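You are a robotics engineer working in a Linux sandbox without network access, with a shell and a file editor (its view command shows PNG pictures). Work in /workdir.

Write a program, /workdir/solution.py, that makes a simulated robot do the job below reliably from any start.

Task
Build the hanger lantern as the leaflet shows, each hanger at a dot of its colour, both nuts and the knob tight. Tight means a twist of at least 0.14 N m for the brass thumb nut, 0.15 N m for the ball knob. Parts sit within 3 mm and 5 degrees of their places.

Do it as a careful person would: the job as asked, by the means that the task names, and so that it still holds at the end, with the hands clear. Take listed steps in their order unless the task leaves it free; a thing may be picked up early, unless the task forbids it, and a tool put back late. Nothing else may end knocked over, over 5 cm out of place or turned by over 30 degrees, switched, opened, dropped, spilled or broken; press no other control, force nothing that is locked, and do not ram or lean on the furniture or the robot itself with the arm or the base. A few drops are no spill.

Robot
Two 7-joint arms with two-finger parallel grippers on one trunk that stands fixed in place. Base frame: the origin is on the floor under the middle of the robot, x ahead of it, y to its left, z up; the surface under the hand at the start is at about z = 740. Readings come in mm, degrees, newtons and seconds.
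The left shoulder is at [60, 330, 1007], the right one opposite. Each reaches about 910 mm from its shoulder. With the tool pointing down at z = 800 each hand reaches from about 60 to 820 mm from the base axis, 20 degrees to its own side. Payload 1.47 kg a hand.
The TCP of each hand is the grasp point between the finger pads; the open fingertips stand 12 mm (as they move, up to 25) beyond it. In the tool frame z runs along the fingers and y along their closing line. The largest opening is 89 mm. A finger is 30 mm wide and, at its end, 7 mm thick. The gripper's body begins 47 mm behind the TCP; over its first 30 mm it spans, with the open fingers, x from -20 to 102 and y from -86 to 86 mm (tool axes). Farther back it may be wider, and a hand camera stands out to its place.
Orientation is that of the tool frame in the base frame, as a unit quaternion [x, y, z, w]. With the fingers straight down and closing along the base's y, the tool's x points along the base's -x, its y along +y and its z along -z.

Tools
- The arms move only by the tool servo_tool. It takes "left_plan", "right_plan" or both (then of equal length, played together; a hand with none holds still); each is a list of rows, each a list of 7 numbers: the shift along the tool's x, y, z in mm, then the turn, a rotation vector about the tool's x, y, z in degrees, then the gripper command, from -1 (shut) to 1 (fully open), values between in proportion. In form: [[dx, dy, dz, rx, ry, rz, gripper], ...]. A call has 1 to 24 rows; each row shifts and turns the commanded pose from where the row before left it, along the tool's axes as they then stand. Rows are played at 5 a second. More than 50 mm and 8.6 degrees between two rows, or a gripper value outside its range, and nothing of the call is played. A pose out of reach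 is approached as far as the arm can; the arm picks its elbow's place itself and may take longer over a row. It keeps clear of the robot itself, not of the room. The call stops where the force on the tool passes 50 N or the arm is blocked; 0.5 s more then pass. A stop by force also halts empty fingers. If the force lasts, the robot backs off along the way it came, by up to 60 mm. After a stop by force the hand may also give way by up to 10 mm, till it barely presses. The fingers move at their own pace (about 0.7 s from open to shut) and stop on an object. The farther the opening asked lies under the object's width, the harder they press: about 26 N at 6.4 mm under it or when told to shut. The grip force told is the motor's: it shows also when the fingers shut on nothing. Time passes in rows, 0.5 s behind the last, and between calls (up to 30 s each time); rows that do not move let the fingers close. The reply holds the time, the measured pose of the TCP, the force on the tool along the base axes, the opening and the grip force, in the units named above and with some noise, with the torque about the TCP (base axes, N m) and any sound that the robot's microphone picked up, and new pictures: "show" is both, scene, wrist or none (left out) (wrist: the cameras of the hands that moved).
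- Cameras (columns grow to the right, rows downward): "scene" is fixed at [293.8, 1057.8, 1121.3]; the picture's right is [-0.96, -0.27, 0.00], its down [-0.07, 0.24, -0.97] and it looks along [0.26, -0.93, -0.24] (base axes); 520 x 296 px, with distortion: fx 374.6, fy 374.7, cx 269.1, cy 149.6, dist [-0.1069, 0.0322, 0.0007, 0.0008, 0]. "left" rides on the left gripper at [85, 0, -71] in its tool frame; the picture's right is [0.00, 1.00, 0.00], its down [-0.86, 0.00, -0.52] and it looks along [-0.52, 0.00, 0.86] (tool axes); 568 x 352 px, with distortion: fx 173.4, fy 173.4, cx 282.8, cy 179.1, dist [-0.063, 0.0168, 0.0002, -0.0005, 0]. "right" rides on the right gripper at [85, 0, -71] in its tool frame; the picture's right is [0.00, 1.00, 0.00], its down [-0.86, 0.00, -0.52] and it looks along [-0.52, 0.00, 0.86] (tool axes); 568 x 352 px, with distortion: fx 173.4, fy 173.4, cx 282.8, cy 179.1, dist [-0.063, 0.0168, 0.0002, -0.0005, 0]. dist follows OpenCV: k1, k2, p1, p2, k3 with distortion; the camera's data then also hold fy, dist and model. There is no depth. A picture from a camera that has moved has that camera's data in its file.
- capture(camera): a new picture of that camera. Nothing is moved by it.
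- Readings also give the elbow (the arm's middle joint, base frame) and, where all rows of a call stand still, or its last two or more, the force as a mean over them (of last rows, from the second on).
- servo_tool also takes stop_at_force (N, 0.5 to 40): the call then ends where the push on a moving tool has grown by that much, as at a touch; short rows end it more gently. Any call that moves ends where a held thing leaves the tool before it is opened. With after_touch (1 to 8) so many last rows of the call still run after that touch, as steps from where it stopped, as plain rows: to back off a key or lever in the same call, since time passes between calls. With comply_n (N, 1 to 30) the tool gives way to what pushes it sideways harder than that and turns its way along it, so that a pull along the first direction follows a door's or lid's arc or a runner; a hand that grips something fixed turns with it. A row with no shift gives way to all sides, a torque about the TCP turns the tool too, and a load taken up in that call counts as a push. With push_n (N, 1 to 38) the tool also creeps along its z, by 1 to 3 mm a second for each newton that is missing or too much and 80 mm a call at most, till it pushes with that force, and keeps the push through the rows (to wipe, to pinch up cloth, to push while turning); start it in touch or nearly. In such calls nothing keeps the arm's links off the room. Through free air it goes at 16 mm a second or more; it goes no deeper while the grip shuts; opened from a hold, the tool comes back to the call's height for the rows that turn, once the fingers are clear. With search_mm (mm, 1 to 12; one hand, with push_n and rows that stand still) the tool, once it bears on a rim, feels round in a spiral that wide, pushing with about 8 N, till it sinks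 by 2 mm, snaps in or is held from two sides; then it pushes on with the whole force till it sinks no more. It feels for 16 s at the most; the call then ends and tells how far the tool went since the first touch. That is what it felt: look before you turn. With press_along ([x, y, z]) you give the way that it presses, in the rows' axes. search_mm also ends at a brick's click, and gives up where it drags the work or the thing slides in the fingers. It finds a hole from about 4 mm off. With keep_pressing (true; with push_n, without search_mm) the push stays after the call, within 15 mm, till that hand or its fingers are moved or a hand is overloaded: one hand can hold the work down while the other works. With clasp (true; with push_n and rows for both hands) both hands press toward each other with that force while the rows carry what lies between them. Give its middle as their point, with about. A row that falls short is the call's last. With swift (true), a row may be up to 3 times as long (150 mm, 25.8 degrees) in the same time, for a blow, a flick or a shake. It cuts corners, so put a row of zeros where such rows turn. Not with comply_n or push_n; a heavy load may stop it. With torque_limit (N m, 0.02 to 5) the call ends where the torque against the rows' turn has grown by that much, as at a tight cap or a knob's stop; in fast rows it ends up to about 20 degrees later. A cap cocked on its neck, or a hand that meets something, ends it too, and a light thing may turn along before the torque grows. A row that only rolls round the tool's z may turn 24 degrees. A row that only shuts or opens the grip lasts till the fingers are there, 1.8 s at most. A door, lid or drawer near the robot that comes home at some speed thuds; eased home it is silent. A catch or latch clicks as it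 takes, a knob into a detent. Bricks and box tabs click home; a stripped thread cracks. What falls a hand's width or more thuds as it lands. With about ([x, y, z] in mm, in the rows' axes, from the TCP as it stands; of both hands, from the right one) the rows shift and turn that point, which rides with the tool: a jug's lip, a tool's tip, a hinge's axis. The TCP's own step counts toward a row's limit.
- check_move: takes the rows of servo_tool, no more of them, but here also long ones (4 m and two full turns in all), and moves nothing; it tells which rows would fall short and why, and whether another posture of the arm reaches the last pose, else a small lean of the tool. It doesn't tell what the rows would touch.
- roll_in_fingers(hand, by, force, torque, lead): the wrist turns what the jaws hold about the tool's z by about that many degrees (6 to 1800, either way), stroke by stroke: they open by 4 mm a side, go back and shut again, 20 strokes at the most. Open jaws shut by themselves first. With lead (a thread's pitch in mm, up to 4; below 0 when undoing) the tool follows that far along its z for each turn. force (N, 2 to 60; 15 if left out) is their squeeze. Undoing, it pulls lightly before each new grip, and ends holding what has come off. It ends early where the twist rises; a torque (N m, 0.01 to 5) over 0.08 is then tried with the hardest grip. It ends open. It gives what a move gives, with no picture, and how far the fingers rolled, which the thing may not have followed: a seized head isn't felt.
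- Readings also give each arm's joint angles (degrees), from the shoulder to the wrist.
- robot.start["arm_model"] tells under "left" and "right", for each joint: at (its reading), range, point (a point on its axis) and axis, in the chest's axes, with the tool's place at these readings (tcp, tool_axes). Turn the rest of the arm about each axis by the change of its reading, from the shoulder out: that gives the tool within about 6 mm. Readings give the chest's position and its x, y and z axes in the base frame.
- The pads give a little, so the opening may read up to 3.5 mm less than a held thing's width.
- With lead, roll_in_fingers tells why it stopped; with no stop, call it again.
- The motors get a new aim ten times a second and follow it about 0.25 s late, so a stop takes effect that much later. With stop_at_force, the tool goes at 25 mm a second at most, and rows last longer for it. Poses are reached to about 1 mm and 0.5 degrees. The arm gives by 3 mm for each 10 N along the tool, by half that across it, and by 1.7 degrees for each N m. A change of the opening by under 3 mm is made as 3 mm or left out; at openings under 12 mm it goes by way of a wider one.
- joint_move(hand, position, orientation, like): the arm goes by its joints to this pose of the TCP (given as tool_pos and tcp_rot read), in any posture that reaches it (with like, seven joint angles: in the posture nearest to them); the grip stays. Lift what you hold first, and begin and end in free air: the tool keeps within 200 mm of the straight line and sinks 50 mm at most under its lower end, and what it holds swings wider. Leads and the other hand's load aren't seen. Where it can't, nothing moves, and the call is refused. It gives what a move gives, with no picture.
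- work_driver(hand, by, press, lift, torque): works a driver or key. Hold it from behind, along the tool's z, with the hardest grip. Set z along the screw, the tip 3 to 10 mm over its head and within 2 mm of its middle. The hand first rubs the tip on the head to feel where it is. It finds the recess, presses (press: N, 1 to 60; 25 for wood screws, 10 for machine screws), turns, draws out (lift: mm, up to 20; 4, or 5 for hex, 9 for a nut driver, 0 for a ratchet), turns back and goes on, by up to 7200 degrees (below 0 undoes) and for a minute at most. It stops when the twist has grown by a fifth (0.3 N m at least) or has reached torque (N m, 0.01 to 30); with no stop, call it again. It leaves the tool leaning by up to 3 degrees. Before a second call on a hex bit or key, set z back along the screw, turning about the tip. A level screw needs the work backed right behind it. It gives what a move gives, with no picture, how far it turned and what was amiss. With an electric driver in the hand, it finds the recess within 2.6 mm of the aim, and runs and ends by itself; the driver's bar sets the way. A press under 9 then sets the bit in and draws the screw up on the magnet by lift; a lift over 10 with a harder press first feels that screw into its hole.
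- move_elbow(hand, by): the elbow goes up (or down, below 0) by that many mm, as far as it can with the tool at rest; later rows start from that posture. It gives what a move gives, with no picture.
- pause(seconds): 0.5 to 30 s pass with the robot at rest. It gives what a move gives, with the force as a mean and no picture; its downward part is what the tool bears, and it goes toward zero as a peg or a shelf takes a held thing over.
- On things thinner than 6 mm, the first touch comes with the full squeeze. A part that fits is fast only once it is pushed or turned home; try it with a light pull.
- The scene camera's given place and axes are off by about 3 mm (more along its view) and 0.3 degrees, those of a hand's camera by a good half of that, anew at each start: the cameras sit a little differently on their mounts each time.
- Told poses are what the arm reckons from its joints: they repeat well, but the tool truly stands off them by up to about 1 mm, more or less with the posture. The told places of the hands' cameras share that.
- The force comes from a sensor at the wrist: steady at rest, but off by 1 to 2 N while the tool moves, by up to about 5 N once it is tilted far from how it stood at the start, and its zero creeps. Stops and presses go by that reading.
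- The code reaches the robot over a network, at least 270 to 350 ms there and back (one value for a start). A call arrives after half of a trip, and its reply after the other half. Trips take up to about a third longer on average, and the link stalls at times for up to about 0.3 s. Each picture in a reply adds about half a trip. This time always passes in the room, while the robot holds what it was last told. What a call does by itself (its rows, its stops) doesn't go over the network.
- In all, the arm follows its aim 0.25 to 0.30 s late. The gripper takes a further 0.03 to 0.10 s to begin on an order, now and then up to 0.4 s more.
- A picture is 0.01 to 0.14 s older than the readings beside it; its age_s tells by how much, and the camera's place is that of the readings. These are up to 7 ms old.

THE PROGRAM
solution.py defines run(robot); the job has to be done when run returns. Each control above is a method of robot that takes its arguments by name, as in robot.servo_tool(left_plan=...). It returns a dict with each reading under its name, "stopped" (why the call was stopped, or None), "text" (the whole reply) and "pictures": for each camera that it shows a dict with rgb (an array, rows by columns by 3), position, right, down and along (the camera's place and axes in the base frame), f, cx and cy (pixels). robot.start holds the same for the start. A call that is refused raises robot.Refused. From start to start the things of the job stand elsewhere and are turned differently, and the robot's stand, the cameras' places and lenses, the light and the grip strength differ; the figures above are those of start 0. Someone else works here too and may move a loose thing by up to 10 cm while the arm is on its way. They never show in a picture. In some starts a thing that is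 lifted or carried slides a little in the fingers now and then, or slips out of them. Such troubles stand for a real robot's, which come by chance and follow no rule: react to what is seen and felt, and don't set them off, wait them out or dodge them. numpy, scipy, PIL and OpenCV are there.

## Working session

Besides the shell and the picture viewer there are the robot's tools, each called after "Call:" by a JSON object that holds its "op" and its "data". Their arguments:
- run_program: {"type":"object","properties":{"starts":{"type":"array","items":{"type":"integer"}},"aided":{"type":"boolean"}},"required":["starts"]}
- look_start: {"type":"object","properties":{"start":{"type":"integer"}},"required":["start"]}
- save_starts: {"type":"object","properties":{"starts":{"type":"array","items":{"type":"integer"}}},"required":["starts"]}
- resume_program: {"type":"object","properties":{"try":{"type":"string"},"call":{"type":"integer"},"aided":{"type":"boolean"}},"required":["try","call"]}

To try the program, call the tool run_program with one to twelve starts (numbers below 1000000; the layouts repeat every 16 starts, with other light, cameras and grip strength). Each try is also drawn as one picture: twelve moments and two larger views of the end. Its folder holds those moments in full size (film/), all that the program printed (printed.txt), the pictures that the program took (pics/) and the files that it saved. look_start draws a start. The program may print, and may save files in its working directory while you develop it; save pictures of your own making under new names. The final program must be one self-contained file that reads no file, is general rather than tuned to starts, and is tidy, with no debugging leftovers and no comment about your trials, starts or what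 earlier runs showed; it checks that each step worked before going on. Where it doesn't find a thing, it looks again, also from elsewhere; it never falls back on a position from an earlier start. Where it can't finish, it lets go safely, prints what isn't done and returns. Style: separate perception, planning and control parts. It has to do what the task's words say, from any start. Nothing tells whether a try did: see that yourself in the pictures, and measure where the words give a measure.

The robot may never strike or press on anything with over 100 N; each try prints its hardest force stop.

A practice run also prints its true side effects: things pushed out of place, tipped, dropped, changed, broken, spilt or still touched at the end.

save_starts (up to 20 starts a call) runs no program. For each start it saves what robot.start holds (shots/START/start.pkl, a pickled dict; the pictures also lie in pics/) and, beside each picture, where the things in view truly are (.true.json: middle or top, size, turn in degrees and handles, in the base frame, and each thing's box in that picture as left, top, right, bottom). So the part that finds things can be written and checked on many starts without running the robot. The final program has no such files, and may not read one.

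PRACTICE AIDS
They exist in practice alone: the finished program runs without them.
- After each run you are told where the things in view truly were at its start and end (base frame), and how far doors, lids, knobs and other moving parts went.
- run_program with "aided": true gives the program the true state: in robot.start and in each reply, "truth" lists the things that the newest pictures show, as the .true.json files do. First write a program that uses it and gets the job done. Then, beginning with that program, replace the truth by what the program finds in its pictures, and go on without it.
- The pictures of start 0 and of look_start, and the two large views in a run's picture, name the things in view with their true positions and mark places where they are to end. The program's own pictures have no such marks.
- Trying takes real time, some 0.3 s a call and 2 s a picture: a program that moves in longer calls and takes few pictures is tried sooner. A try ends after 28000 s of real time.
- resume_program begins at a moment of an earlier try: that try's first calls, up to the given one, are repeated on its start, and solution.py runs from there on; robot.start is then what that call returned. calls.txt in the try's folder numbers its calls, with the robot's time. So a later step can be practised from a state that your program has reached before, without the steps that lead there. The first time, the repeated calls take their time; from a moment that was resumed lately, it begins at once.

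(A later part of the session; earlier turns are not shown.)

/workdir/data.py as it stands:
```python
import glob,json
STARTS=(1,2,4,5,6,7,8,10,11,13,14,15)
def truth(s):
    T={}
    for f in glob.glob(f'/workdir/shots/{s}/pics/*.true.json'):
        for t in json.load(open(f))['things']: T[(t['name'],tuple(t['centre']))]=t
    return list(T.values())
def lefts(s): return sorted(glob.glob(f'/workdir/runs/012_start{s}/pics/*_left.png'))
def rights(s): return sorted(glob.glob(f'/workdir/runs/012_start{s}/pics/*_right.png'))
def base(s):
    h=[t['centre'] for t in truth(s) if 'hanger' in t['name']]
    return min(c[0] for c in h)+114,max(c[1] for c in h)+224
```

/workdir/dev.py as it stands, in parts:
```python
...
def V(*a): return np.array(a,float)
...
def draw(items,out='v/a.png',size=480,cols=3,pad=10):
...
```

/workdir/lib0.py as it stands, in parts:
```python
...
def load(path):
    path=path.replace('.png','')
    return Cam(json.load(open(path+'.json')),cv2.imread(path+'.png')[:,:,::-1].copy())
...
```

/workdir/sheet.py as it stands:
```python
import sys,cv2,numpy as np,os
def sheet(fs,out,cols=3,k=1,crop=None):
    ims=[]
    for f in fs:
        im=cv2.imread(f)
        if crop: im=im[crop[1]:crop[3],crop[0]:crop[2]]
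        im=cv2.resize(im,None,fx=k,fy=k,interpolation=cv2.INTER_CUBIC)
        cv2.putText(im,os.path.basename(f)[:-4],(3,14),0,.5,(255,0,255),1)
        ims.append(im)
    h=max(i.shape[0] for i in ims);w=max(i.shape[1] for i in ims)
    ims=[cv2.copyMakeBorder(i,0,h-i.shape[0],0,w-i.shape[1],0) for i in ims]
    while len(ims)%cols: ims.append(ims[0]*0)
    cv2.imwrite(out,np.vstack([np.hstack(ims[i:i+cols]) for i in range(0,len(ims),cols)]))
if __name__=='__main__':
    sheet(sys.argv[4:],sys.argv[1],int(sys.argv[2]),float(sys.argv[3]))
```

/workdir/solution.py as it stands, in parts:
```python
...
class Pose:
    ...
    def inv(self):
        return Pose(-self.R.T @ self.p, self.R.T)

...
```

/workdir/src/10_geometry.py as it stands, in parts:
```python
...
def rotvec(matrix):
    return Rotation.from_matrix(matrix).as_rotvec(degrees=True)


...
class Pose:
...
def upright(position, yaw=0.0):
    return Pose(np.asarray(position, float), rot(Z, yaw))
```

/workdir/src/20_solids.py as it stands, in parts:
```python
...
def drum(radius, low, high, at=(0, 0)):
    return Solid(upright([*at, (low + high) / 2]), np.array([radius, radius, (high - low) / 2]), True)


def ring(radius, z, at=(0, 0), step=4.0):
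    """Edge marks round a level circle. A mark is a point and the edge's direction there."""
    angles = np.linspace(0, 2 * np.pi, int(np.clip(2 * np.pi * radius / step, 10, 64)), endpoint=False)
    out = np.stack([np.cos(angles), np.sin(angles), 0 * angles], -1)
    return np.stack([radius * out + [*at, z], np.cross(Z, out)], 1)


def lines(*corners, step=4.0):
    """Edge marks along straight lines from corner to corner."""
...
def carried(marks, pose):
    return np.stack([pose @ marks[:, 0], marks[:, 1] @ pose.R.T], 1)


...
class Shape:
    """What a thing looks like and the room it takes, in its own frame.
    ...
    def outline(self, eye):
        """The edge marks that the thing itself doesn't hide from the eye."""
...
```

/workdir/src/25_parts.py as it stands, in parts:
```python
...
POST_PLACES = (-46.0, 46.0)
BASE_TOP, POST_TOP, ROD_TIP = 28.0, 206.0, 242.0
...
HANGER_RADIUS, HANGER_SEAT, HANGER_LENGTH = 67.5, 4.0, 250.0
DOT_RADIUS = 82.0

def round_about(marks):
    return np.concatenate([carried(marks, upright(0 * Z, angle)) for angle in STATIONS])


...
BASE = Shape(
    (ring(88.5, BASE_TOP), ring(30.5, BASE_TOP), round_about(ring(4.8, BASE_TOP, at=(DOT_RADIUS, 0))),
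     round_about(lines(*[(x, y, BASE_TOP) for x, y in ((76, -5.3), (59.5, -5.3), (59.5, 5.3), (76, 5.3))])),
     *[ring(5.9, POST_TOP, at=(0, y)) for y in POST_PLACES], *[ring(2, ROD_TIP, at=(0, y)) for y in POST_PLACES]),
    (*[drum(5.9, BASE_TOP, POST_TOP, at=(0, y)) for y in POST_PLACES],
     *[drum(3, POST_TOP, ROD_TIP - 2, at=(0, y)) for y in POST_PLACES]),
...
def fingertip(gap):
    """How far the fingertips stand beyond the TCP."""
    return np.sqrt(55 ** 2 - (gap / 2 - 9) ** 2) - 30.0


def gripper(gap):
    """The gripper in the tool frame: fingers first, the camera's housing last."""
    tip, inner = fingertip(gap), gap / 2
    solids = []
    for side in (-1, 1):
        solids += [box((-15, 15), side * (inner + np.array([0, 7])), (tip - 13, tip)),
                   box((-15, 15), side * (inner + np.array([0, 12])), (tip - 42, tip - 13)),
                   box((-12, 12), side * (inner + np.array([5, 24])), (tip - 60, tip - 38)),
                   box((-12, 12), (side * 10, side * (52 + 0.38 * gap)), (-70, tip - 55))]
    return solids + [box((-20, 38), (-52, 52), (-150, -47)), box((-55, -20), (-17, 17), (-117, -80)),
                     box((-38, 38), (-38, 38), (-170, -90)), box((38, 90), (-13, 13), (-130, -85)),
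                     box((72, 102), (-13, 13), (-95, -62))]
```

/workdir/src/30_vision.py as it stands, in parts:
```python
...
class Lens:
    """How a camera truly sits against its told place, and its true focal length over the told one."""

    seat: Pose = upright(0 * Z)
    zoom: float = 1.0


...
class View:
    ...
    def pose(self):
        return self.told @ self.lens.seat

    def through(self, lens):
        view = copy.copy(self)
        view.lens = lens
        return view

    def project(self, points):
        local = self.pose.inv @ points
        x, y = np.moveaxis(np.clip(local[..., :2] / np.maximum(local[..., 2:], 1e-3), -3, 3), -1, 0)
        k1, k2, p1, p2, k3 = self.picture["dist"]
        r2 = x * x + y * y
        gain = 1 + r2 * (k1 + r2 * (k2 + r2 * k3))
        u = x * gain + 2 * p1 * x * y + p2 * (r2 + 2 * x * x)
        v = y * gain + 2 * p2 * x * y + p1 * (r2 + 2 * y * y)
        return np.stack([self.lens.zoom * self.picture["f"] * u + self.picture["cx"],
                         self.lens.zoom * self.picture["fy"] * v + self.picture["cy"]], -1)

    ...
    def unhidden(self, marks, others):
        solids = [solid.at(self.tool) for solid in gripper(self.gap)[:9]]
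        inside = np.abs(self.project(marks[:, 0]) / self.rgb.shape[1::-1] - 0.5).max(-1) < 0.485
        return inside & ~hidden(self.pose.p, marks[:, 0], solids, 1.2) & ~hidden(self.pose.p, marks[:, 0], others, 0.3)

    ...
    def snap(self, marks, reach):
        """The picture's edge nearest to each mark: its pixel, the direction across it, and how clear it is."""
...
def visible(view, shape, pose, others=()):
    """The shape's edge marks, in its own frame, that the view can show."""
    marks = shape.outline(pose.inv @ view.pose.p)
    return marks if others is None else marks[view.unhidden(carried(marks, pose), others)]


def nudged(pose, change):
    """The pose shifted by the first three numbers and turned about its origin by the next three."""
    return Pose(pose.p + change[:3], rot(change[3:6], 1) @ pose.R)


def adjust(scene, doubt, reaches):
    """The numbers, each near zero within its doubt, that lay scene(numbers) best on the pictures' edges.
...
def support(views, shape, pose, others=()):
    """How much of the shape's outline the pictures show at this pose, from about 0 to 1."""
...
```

```bash
cd /workdir
python - <<'E'
import re
s=open('src/25_parts.py').read()
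s=s.replace("DOT_RADIUS = 82.0","DOT_RADIUS = 82.1")
s=s.replace("""    (ring(88.5, BASE_TOP), ring(30.5, BASE_TOP), round_about(ring(4.8, BASE_TOP, at=(DOT_RADIUS, 0))),
     round_about(lines(*[(x, y, BASE_TOP) for x, y in ((76, -5.3), (59.5, -5.3), (59.5, 5.3), (76, 5.3))])),
     *[ring(5.9, POST_TOP, at=(0, y)) for y in POST_PLACES], *[ring(2, ROD_TIP, at=(0, y)) for y in POST_PLACES]),""",
"""    (ring(89, BASE_TOP), ring(30.1, BASE_TOP), round_about(ring(4.8, BASE_TOP, at=(DOT_RADIUS, 0))),
     round_about(lines(*[(x, y, BASE_TOP) for x, y in ((75, -5.3), (59.6, -5.3), (59.6, 5.3), (75, 5.3))])),
     *[ring(5.9, POST_TOP, at=(0, y)) for y in POST_PLACES], *[ring(1.8, ROD_TIP, at=(0, y)) for y in POST_PLACES]),""")
s=s.replace("""        solids += [box((-15, 15), side * (inner + np.array([0, 7])), (tip - 13, tip)),
                   box((-15, 15), side * (inner + np.array([0, 12])), (tip - 42, tip - 13)),""",
"""        solids += [box((-15.5, 15.5), side * (inner + np.array([0, 7.3])), (tip - 42, tip)),
                   box((-8, 8), side * (inner + np.array([7, 14.3])), (tip - 42, tip - 11)),""")
s+='''

def finger_shape(side, opened):
    """The edges of one finger that a hand's camera sees. The origin is the middle of the pad's end."""
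    strokes = [((15.65, 2.5, -1.9), (15.65, 6.3, -1.9)), ((15.65, 6.85, -3), (15.65, 6.85, -14)),
               ((7.6, 9, -11), (7.6, 13, -11)), ((7.6, 13.85, -12), (7.6, 13.85, -29))]
    if opened:
        strokes += [((13, 0, -0.3), (-13, 0, -0.3)), ((-15.65, 0, -5), (-15.65, 0, -35))]
    return Shape(tuple(lines(*np.array(stroke) * [1, side, 1], step=1.5) for stroke in strokes))
'''
open('src/25_parts.py','w').write(s)
E
cat > src/32_find.py <<'E'


def calibrate(views, base):
    """A camera's true seat, from views of the fingers and of the base. Also gives the base's pose."""
    openings = sorted({round(view.gap / 8) for view in views})
    fingers = {(side, opened): finger_shape(side, opened) for side in (-1, 1) for opened in (False, True)}

    def scene(numbers):
        lens, place, things = Lens(nudged(upright(0 * Z), numbers)), nudged(base, numbers[6:12]), []
        for view, sag in zip(views, numbers[12 + len(openings):].reshape(-1, 3)):
            view = view.through(lens)
            inner = (view.gap / 2 + 0.45 if view.gap > 3 else -0.7) + numbers[12 + openings.index(round(view.gap / 8))]
            things.append((view, BASE, place + sag, ()))
            things += [(view, fingers[side, view.gap > 20], view.tool @ upright([0, side * inner, fingertip(view.gap)]),
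                        None) for side in (-1, 1)]
        return things

    doubt = [1.7, 1.7, 2.5, 0.2, 0.2, 0.2, 4, 4, 4, 0.05, 0.05, 2] + [0.2] * len(openings) + [0.5] * 3 * len(views)
    numbers = adjust(scene, doubt, (6, 4, 3, 2, 1.5))
    return Lens(nudged(upright(0 * Z), numbers)), nudged(base, numbers[6:12])
E
python - <<'E'
s=open('/workdir/src/30_vision.py').read()
s=s.replace('''    """How a camera truly sits against its told place, and its true focal length over the told one."""

    seat: Pose = upright(0 * Z)
    zoom: float = 1.0
''','''    """How a camera truly sits against its told place."""

    seat: Pose = upright(0 * Z)
''')
s=s.replace('''        return np.stack([self.lens.zoom * self.picture["f"] * u + self.picture["cx"],
                         self.lens.zoom * self.picture["fy"] * v + self.picture["cy"]], -1)''','''        return np.stack([self.picture["f"] * u + self.picture["cx"], self.picture["fy"] * v + self.picture["cy"]], -1)''')
open('/workdir/src/30_vision.py','w').write(s)
E
cat > t3.py <<'E'
from dev import *
import pickle
ref=pickle.load(open('lens.pkl','rb'));out={}
for s in STARTS:
  for i,(fs,gaps) in enumerate(((lefts(s),(88.7,45.3,0,0,0,0)),(rights(s),(88.7,0,0,0,28)))):
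    vs=[view(f,g) for f,g in zip(fs,gaps)];t=time.time()
    lens,B=calibrate(vs,upright(V(*base(s),749)+[2,-2,1],1.));out[s,i]=lens.seat.p,lens.seat.R
    print(s,i,np.r_[lens.seat.p,rotvec(lens.seat.R)]-ref[s,i][:6],B.p-V(*base(s),749),round(B.yaw,2),round(time.time()-t,1))
pickle.dump(out,open('seat.pkl','wb'))
E
python t3.py; head -c 1500 runs/004_start0/calls.txt
```

```text
1 0 [ 0.03 -0.07  0.26 -0.04  0.01  0.02] [0.29 1.65 0.59] 0.14 1.8
1 1 [-0.05 -0.13  0.28 -0.06  0.04 -0.05] [-0.14  0.76  0.1 ] 0.07 1.5
2 0 [ 0.    0.04  0.24 -0.   -0.   -0.02] [0.65 1.55 0.2 ] -0.0 1.6
2 1 [-0.06  0.13  0.17  0.02  0.05 -0.03] [ 0.38  0.96 -0.7 ] 0.01 1.5
4 0 [-0.05  0.17  0.14  0.03  0.02 -0.01] [1.07 0.82 0.89] -0.04 1.7
4 1 [-0.1  -0.02  0.63 -0.03  0.03  0.03] [ 1.34  0.43 -0.01] -0.12 1.6
5 0 [-0.02 -0.04  0.25 -0.04  0.    0.01] [-0.42  1.65  0.27] -0.04 1.7
5 1 [-0.08 -0.1   0.06 -0.07  0.01 -0.03] [-0.6   0.89 -0.87] 0.02 1.8
6 0 [ 0.07 -0.    0.2  -0.03 -0.01  0.  ] [0.02 1.87 0.14] 0.1 1.9
6 1 [-0.06 -0.21  0.32 -0.08  0.02 -0.04] [-0.55  1.44 -0.06] 0.15 1.5
7 0 [-0.15  0.1   0.27 -0.02  0.03  0.  ] [0.05 1.21 1.02] -0.03 2.0
7 1 [-0.11 -0.15 -0.41 -0.08  0.04 -0.01] [ 1.05  0.88 -0.7 ] -0.05 1.8
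8 0 [ 0.1  -0.04  0.11 -0.03 -0.03  0.01] [-0.15  2.34  0.16] 0.06 1.9
8 1 [-0.04  0.08  0.55 -0.    0.04 -0.04] [-0.72  1.35 -0.23] 0.06 1.4
10 0 [-0.03  0.02  0.12 -0.03  0.   -0.01] [-0.2   1.95  0.57] 0.0 1.7
10 1 [ 0.02  0.07 -0.01 -0.01 -0.    0.02] [0.13 0.47 0.04] -0.11 1.6
11 0 [-0.08  0.09 -0.13  0.01  0.02 -0.01] [0.5  0.99 0.91] -0.01 1.8
11 1 [-0.12  0.2  -0.66  0.08  0.04 -0.  ] [1.18 0.74 0.35] 0.09 1.6
13 0 [-0.39  0.11  0.   -0.01  0.16 -0.03] [-0.13  1.59  0.6 ] 0.07 2.4
13 1 [-0.06  0.07  0.11  0.01  0.05 -0.01] [ 0.23  0.94 -0.6 ] 0.21 1.2
14 0 [ 0.    0.13  0.22 -0.01  0.01  0.02] [0.52 1.61 0.57] 0.11 1.8
14 1 [-0.11 -0.38 -0.48 -0.16  0.04 -0.03] [ 0.17  0.72 -0.2 ] 0.1 1.7
15 0 [-0.04  0.04  0.26  0.01  0.02  0.01] [0.07 0.85 0.91] -0.05 1.7
15 1 [-0.03  0.12 -0.33  0.05  0.02 -0.  ] [1.53 0.54 0.05] 0.0 1.7
1 1.5 s servo_tool
2 2.8 s servo_tool
3 4.8 s servo_tool
4 6.2 s servo_tool
5 7.3 s servo_tool
6 8.6 s servo_tool
7 12.2 s servo_tool
8 13.4 s servo_tool
9 15.7 s servo_tool
10 17.7 s servo_tool
11 20.3 s servo_tool
12 22.7 s servo_tool
13 24.0 s servo_tool
14 25.4 s servo_tool
15 26.6 s servo_tool
16 28.5 s servo_tool
17 29.7 s servo_tool
18 31.4 s servo_tool
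19 34.0 s servo_tool
20 35.9 s servo_tool
21 37.9 s servo_tool
22 39.5 s servo_tool
23 40.8 s servo_tool
24 42.6 s servo_tool
25 43.8 s servo_tool
26 46.0 s servo_tool
27 47.1 s servo_tool
28 48.3 s servo_tool
29 49.8 s servo_tool
30 51.0 s servo_tool
31 52.6 s servo_tool
32 53.9 s servo_tool
33 57.1 s servo_tool
34 59.1 s servo_tool
35 61.1 s servo_tool
36 62.4 s servo_tool
37 64.2 s servo_tool
38 66.5 s servo_tool
39 68.5 s servo_tool
40 70.0 s servo_tool
41 71.2 s servo_tool
42 73.9 s servo_tool
43 75.1 s servo_tool
44 76.4 s servo_tool
45 78.0 s servo_tool
46 79.2 s servo_tool
47 81.3 s servo_tool
48 82.6 s servo_tool
49 84.6 s servo_tool
50 86.7 s servo_tool
51 87.9 s servo_tool
52 90.5 s servo_tool
53 91.7 s servo_tool
54 93.4 s servo_tool
55 94.6 s servo_tool
56 96.2 s servo_tool
57 97.4 s servo_tool
58 99.5 s servo_tool
```

```bash
cd /workdir && python sheet.py v/a.png 4 0.85 $(ls runs/004_start0/pics/*_left.png | tail -n +2 | head -20); python -c "
from data import *
for t in truth(0): 
    if 'hanger' not in t['name'] or t['centre'][1]>-230: print(t['name'],t['centre'],t.get('size'),t['yaw'],t['tilt'],t['foot_top_z'])
" | sort -u
```

```text
battery candle [425.0, 74.0, 799.0] [45.0, 45.0, 100.0] -23.0 0 [749.0, 849.0]
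brass thumb nut [464.0, 144.0, 755.0] [20.0, 20.0, 12.0] -61.0 0 [749.0, 761.0]
brass thumb nut [506.0, 222.0, 755.0] [20.0, 20.0, 12.0] 137.0 0 [749.0, 761.0]
frosted sleeve [667.0, 210.0, 816.0] [58.0, 58.0, 135.0] -90.0 0 [749.0, 884.0]
slotted disc [434.0, 399.0, 790.0] [152.0, 152.0, 66.0] -18.0 0 [757.0, 823.0]
tin lid [642.0, 353.0, 766.0] [167.0, 167.0, 34.0] -90.0 0 [749.0, 783.0]
wooden bead [381.0, 244.0, 757.0] [21.0, 21.0, 16.0] -171.0 0 [749.0, 765.0]
wooden bead [405.0, 138.0, 757.0] [21.0, 21.0, 16.0] 82.0 0 [749.0, 765.0]
yellow hanger [453.0, -220.0, 877.0] [92.0, 10.0, 250.0] 0.0 1 [751.0, 1003.0]
yellow hanger [593.0, -220.0, 877.0] [92.0, 10.0, 250.0] 0.0 1 [751.0, 1003.0]
```

View /workdir/v/a.png

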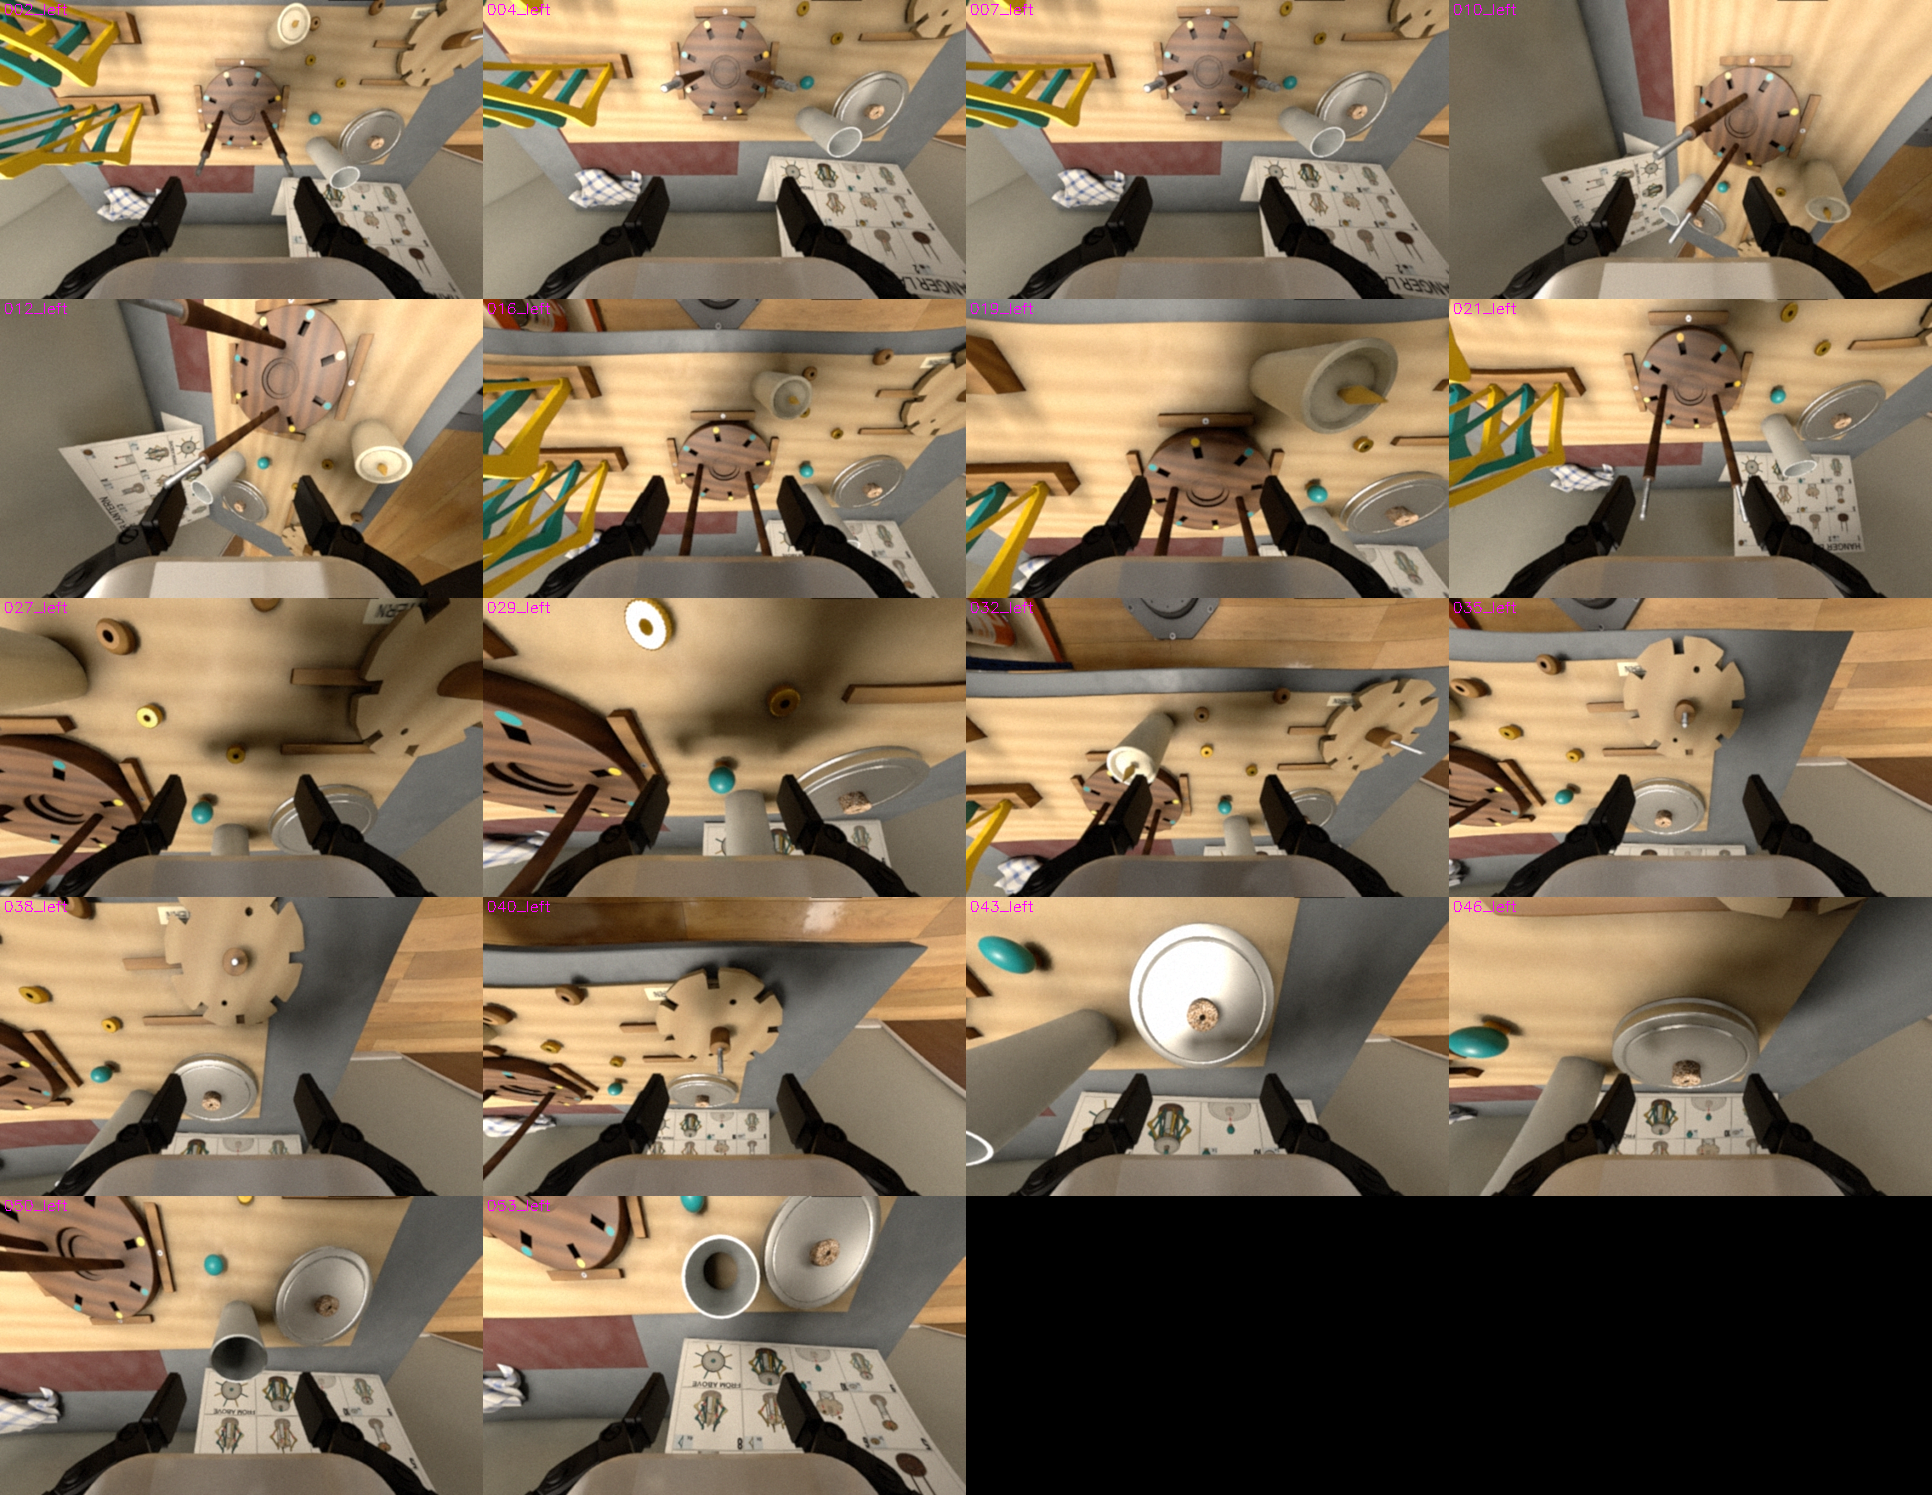

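```bash
cd /workdir && cat > cal0.py <<'E'
from dev import *
import pickle
S=pickle.load(open('seat.pkl','rb'))
for i,(side,ns) in enumerate((('left',(0,2,4,10,12,16,21)),('right',(0,)))):
    vs=[view(f'runs/004_start0/pics/{n:03d}_{side}',88.7) for n in ns]
    if i: vs+=[view(f'runs/013_start0/pics/{n:03d}_{side}',g) for n,g in((124,36),(130,16),(131,16))]+[view(f'runs/004_start0/pics/{n:03d}_{side}',88.7) for n in (57,59)]
    lens,B=calibrate(vs,upright(V(567,4,749)));print(lens.seat.p,rotvec(lens.seat.R),B.p,B.yaw,[round(support([v.through(lens)],BASE,B),2) for v in vs]);S[0,i]=lens.seat.p,lens.seat.R
pickle.dump(S,open('seat.pkl','wb'))
E
python cal0.py
cat >> dev.py <<'E'
import pickle
def lens_of(s,i=0): return Lens(Pose(*pickle.load(open('/workdir/seat.pkl','rb'))[s,i]))
def survey_views(s): return [view(f,0,lens_of(s)) for f in lefts(s)[2:]]
def v0(run,n,gap,side='left'): return view(f'/workdir/runs/{run:03d}_start0/pics/{n:03d}_{side}',gap,lens_of(0,side=='right'))
def dimfit(make,D,cases,reaches=(3,2.5,2,1.5,1.5,1.2),sig=1.):
    "cases: [views,pose,doubt,others]"
    K=list(D);D=dict(D);xs=[np.zeros(6) for c in cases]
    for it,reach in enumerate(reaches):
        H=np.eye(len(K))/sig**2;b=np.zeros(len(K));back=[];rs=[]
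        shapes=[make(D)]+[make({**D,k:D[k]+1e-4}) for k in K]
        for (vs,p0,doubt,oth),x in zip(cases,xs):
            doubt=np.array(doubt,float);p=nudged(p0,x*doubt);R=[];W=[];A=[];G=[]
            for v in vs:
                eye=p.inv@v.pose.p;m=shapes[0].outline(eye);k=v.unhidden(carried(m,p),oth)
                if not k.any(): continue
                f,n,w=v.snap(carried(m[k],p),reach);res=lambda q,pts:((v.project(q@pts)-f)*n).sum(1)
                r=res(p,m[k,0]);R.append(r);W.append(w/(1+(r/(.2*reach))**2)/.4**2)
                A.append(np.array([(res(nudged(p0,(x+1e-4*e)*doubt),m[k,0])-r)/1e-4 for e in np.eye(6)]).T)
                g=[]
                for s in shapes[1:]:
                    mm=s.outline(eye);g.append((res(p,mm[k,0])-r)/1e-4 if len(mm)==len(m) else 0*r)
                G.append(np.array(g).T)
            r,w,A,G=map(np.concatenate,(R,W,A,G));G[np.abs(G)>50]=0
            N=np.linalg.inv(A.T@(A*w[:,None])+np.eye(6));AG=A.T@(G*w[:,None]);ar=A.T@(w*r)+x
            H+=G.T@(G*w[:,None])-AG.T@N@AG;b+=G.T@(w*r)-AG.T@N@ar;back.append((N,AG,ar));rs.append(np.median(np.abs(r[w>1])))
        dd=-np.linalg.solve(H,b)*(it>0)
        xs=[x-N@(ar+AG@dd) for x,(N,AG,ar) in zip(xs,back)];D={k:D[k]+e for k,e in zip(K,dd)}
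    print({k:(round(float(v),2),round(float(s),2)) for (k,v),s in zip(D.items(),np.sqrt(np.diag(np.linalg.inv(H))))},'res',np.round(np.median(rs),2))
    return make(D),[nudged(c[1],x*np.array(c[2])) for c,x in zip(cases,xs)]
def true_poses(s,name):
    return [upright(V(*t['centre'][:2],t['foot_top_z'][0]),t['yaw']) for t in truth(s) if name in t['name'] and t['tilt']<3]
E
cat > t4.py <<'E'
from dev import *
FL=[2,2,.3,1e-3,1e-3,1e-3]
SV={s:survey_views(s) for s in STARTS}
def cases(name,close,doubt=FL):
    cs=[[SV[s],p,doubt,()] for s in STARTS for p in true_poses(s,name)]
    return [[close,p,doubt,()] for p in true_poses(0,name)]+cs
def C(*ns): return [v0(4,n,88.7) for n in ns]
out=[]
S,P=dimfit(lambda d:Shape((ring(d['R'],d['h']),ring(d['r'],d['h']),ring(d['R'],0)),(drum(d['R'],0,d['h']),)),dict(R=22.3,r=18.5,h=88),cases('candle',C(19,12,16)))
out+=[(v,[(S,P[0],())]) for v in C(19,12)]
S,P=dimfit(lambda d:Shape((ring(d['R'],d['h']),ring(d['r'],d['h']),ring(d['R'],0)),(drum(d['R'],0,d['h']),)),dict(R=29,r=26.5,h=135),cases('sleeve',C(50,53,4)))
out+=[(v,[(S,P[0],())]) for v in C(50,53)]
S,P=dimfit(lambda d:Shape((ring(d['R'],d['h']),ring(d['r'],d['h']),ring(d['R'],0)),(drum(d['R'],0,d['h']),)),dict(R=9.9,r=3.1,h=12),cases('nut',C(27,29,35)))
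out+=[(v,[(S,p,())]) for v in C(29) for p in P[:2]]
S,P=dimfit(lambda d:Shape((ring(d['r'],d['h']),),balls=((d['R'],d['c'],(.5,15.5)),),bulk=(drum(7,0,15),)),dict(R=10.5,r=3.45,h=16,c=8),cases('bead',C(27,35,40)))
out+=[(v,[(S,p,())]) for v in C(27,40) for p in P[:2] if len(visible(v,S,p))]
S,P=dimfit(lambda d:Shape((ring(d['R'],d['h']),ring(d['F'],d['f']),ring(d['c'],d['ch']),ring(d['c'],d['h']),ring(d['hole'],d['ch'])),(drum(d['c'],16,33),),bulk=(drum(77,2,15),)),dict(R=79,h=16,F=83.5,f=0,c=15.3,ch=34,hole=3.2),cases('lid',C(43,46,53,29)))
out+=[(v,[(S,P[0],())]) for v in C(43,46,29)]
draw(out,size=460,cols=4)
E
python t4.py
```

```text
[ 0.06  0.22 -2.08] [-0.14  0.23  0.06] [567.39   4.94 750.29] 0.3583815785019983 [np.float64(0.65), np.float64(0.68), np.float64(0.7), np.float64(0.73), np.float64(0.72), np.float64(0.35), np.float64(0.31)]
[-1.09  1.71 -4.06] [-0.05  0.08  0.09] [569.     5.38 750.82] -0.2705709383245566 [np.float64(0.64), np.float64(0.66), np.float64(0.16), np.float64(0.24), np.float64(0.31), np.float64(0.3)]
{'R': (22.33, 0.03), 'r': (18.57, 0.04), 'h': (88.95, 0.13)} res 0.2
{'R': (29.12, 0.01), 'r': (26.71, 0.02), 'h': (134.84, 0.06)} res 0.12
{'R': (8.91, 0.02), 'r': (2.94, 0.03), 'h': (11.89, 0.08)} res 0.16
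{'R': (11.04, 0.02), 'r': (3.16, 0.03), 'h': (16.36, 0.11), 'c': (8.01, 0.11)} res 0.12
{'R': (79.37, 0.02), 'h': (14.29, 0.1), 'F': (83.38, 0.03), 'f': (-0.62, 0.13), 'c': (15.25, 0.03), 'ch': (32.95, 0.1), 'hole': (3.13, 0.04)} res 0.2
```

View /workdir/v/a.png

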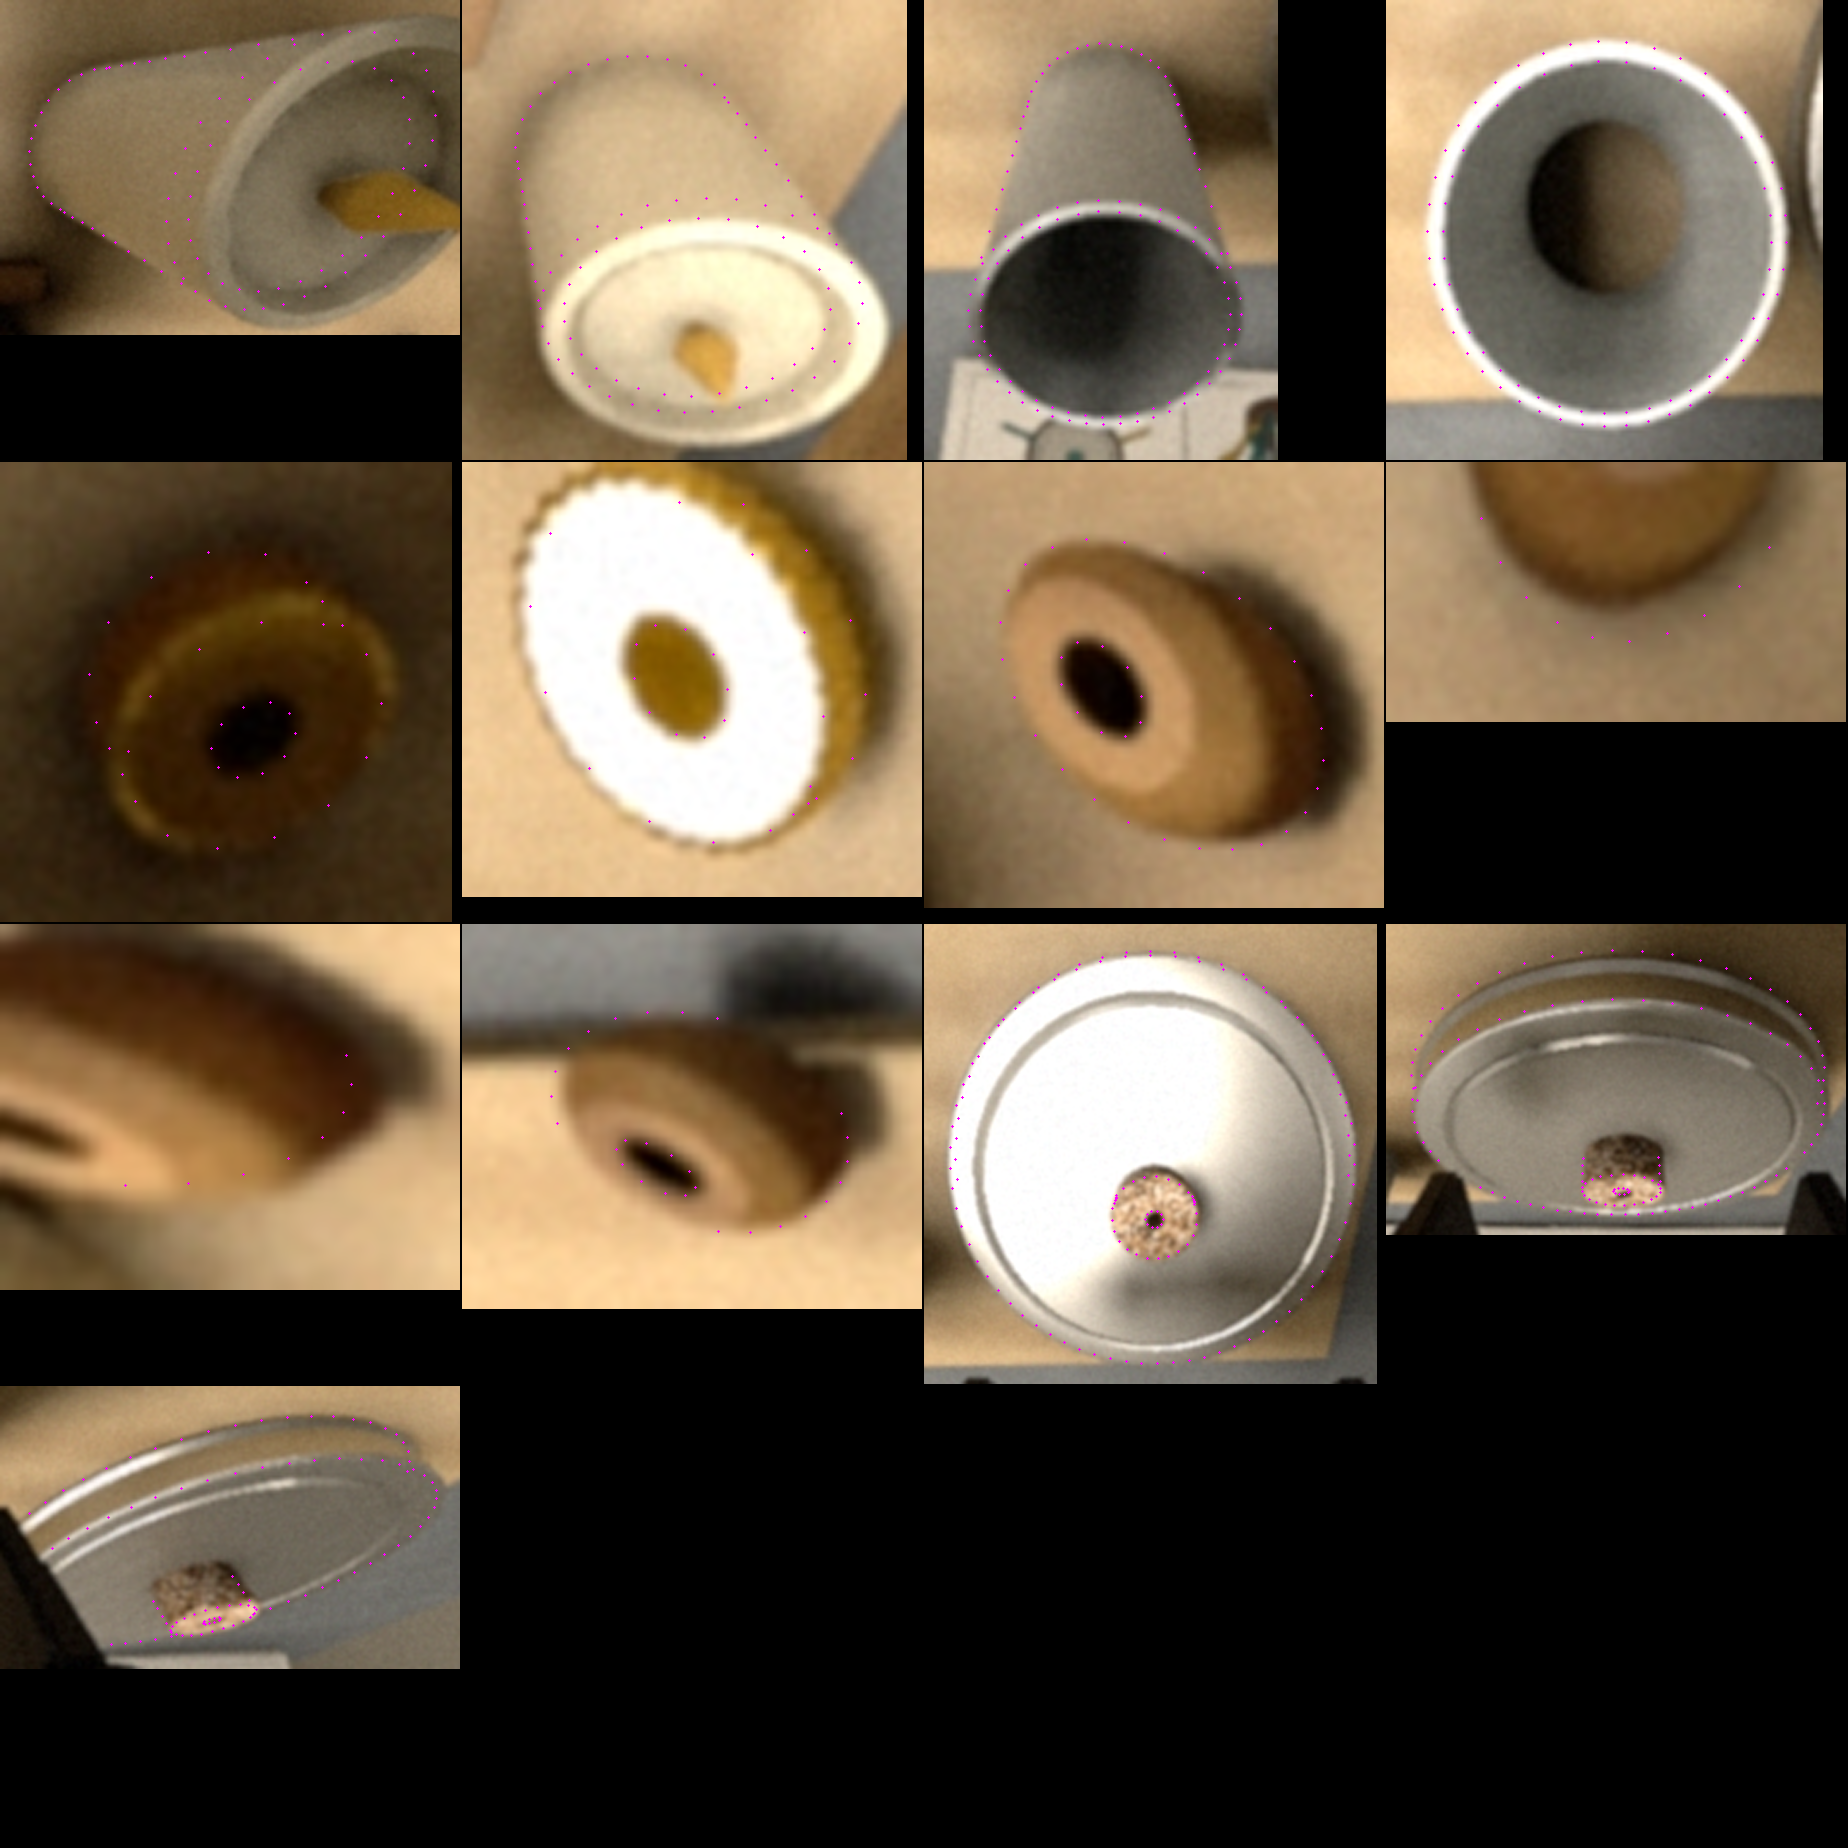

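```bash
cd /workdir && python - <<'E'
from sheet import *
fs=[f'runs/009_start0/pics/{n:03d}_left.png' for n in (58,59,61,65,83,84,86,90)]+[f'runs/014_start0/pics/{n:03d}_left.png' for n in (199,230,231,233,236,241,324)]+['runs/008_start0/pics/049_left.png']
sheet(fs,'v/a.png',4,3.2,crop=(214,90,354,230))
sheet([f'runs/009_start0/pics/{n:03d}_left.png' for n in (58,61,65,69)]+[f'runs/014_start0/pics/{n:03d}_left.png' for n in (216,219,223,226)]+[f'runs/008_start0/pics/{n:03d}_left.png' for n in (6,12,13,22,29,30,32,53)],'v/b.png',4,.8)
E
```

```text
[ WARN:0@0.007] global loadsave.cpp:275 findDecoder imread_('runs/009_start0/pics/058_left.png'): can't open/read file: check file path/integrity
Traceback (most recent call last):
  File "<stdin>", line 3, in <module>
  File "/workdir/sheet.py", line 6, in sheet
    if crop: im=im[crop[1]:crop[3],crop[0]:crop[2]]
                ~~^^^^^^^^^^^^^^^^^^^^^^^^^^^^^^^^^
TypeError: 'NoneType' object is not subscriptable
```

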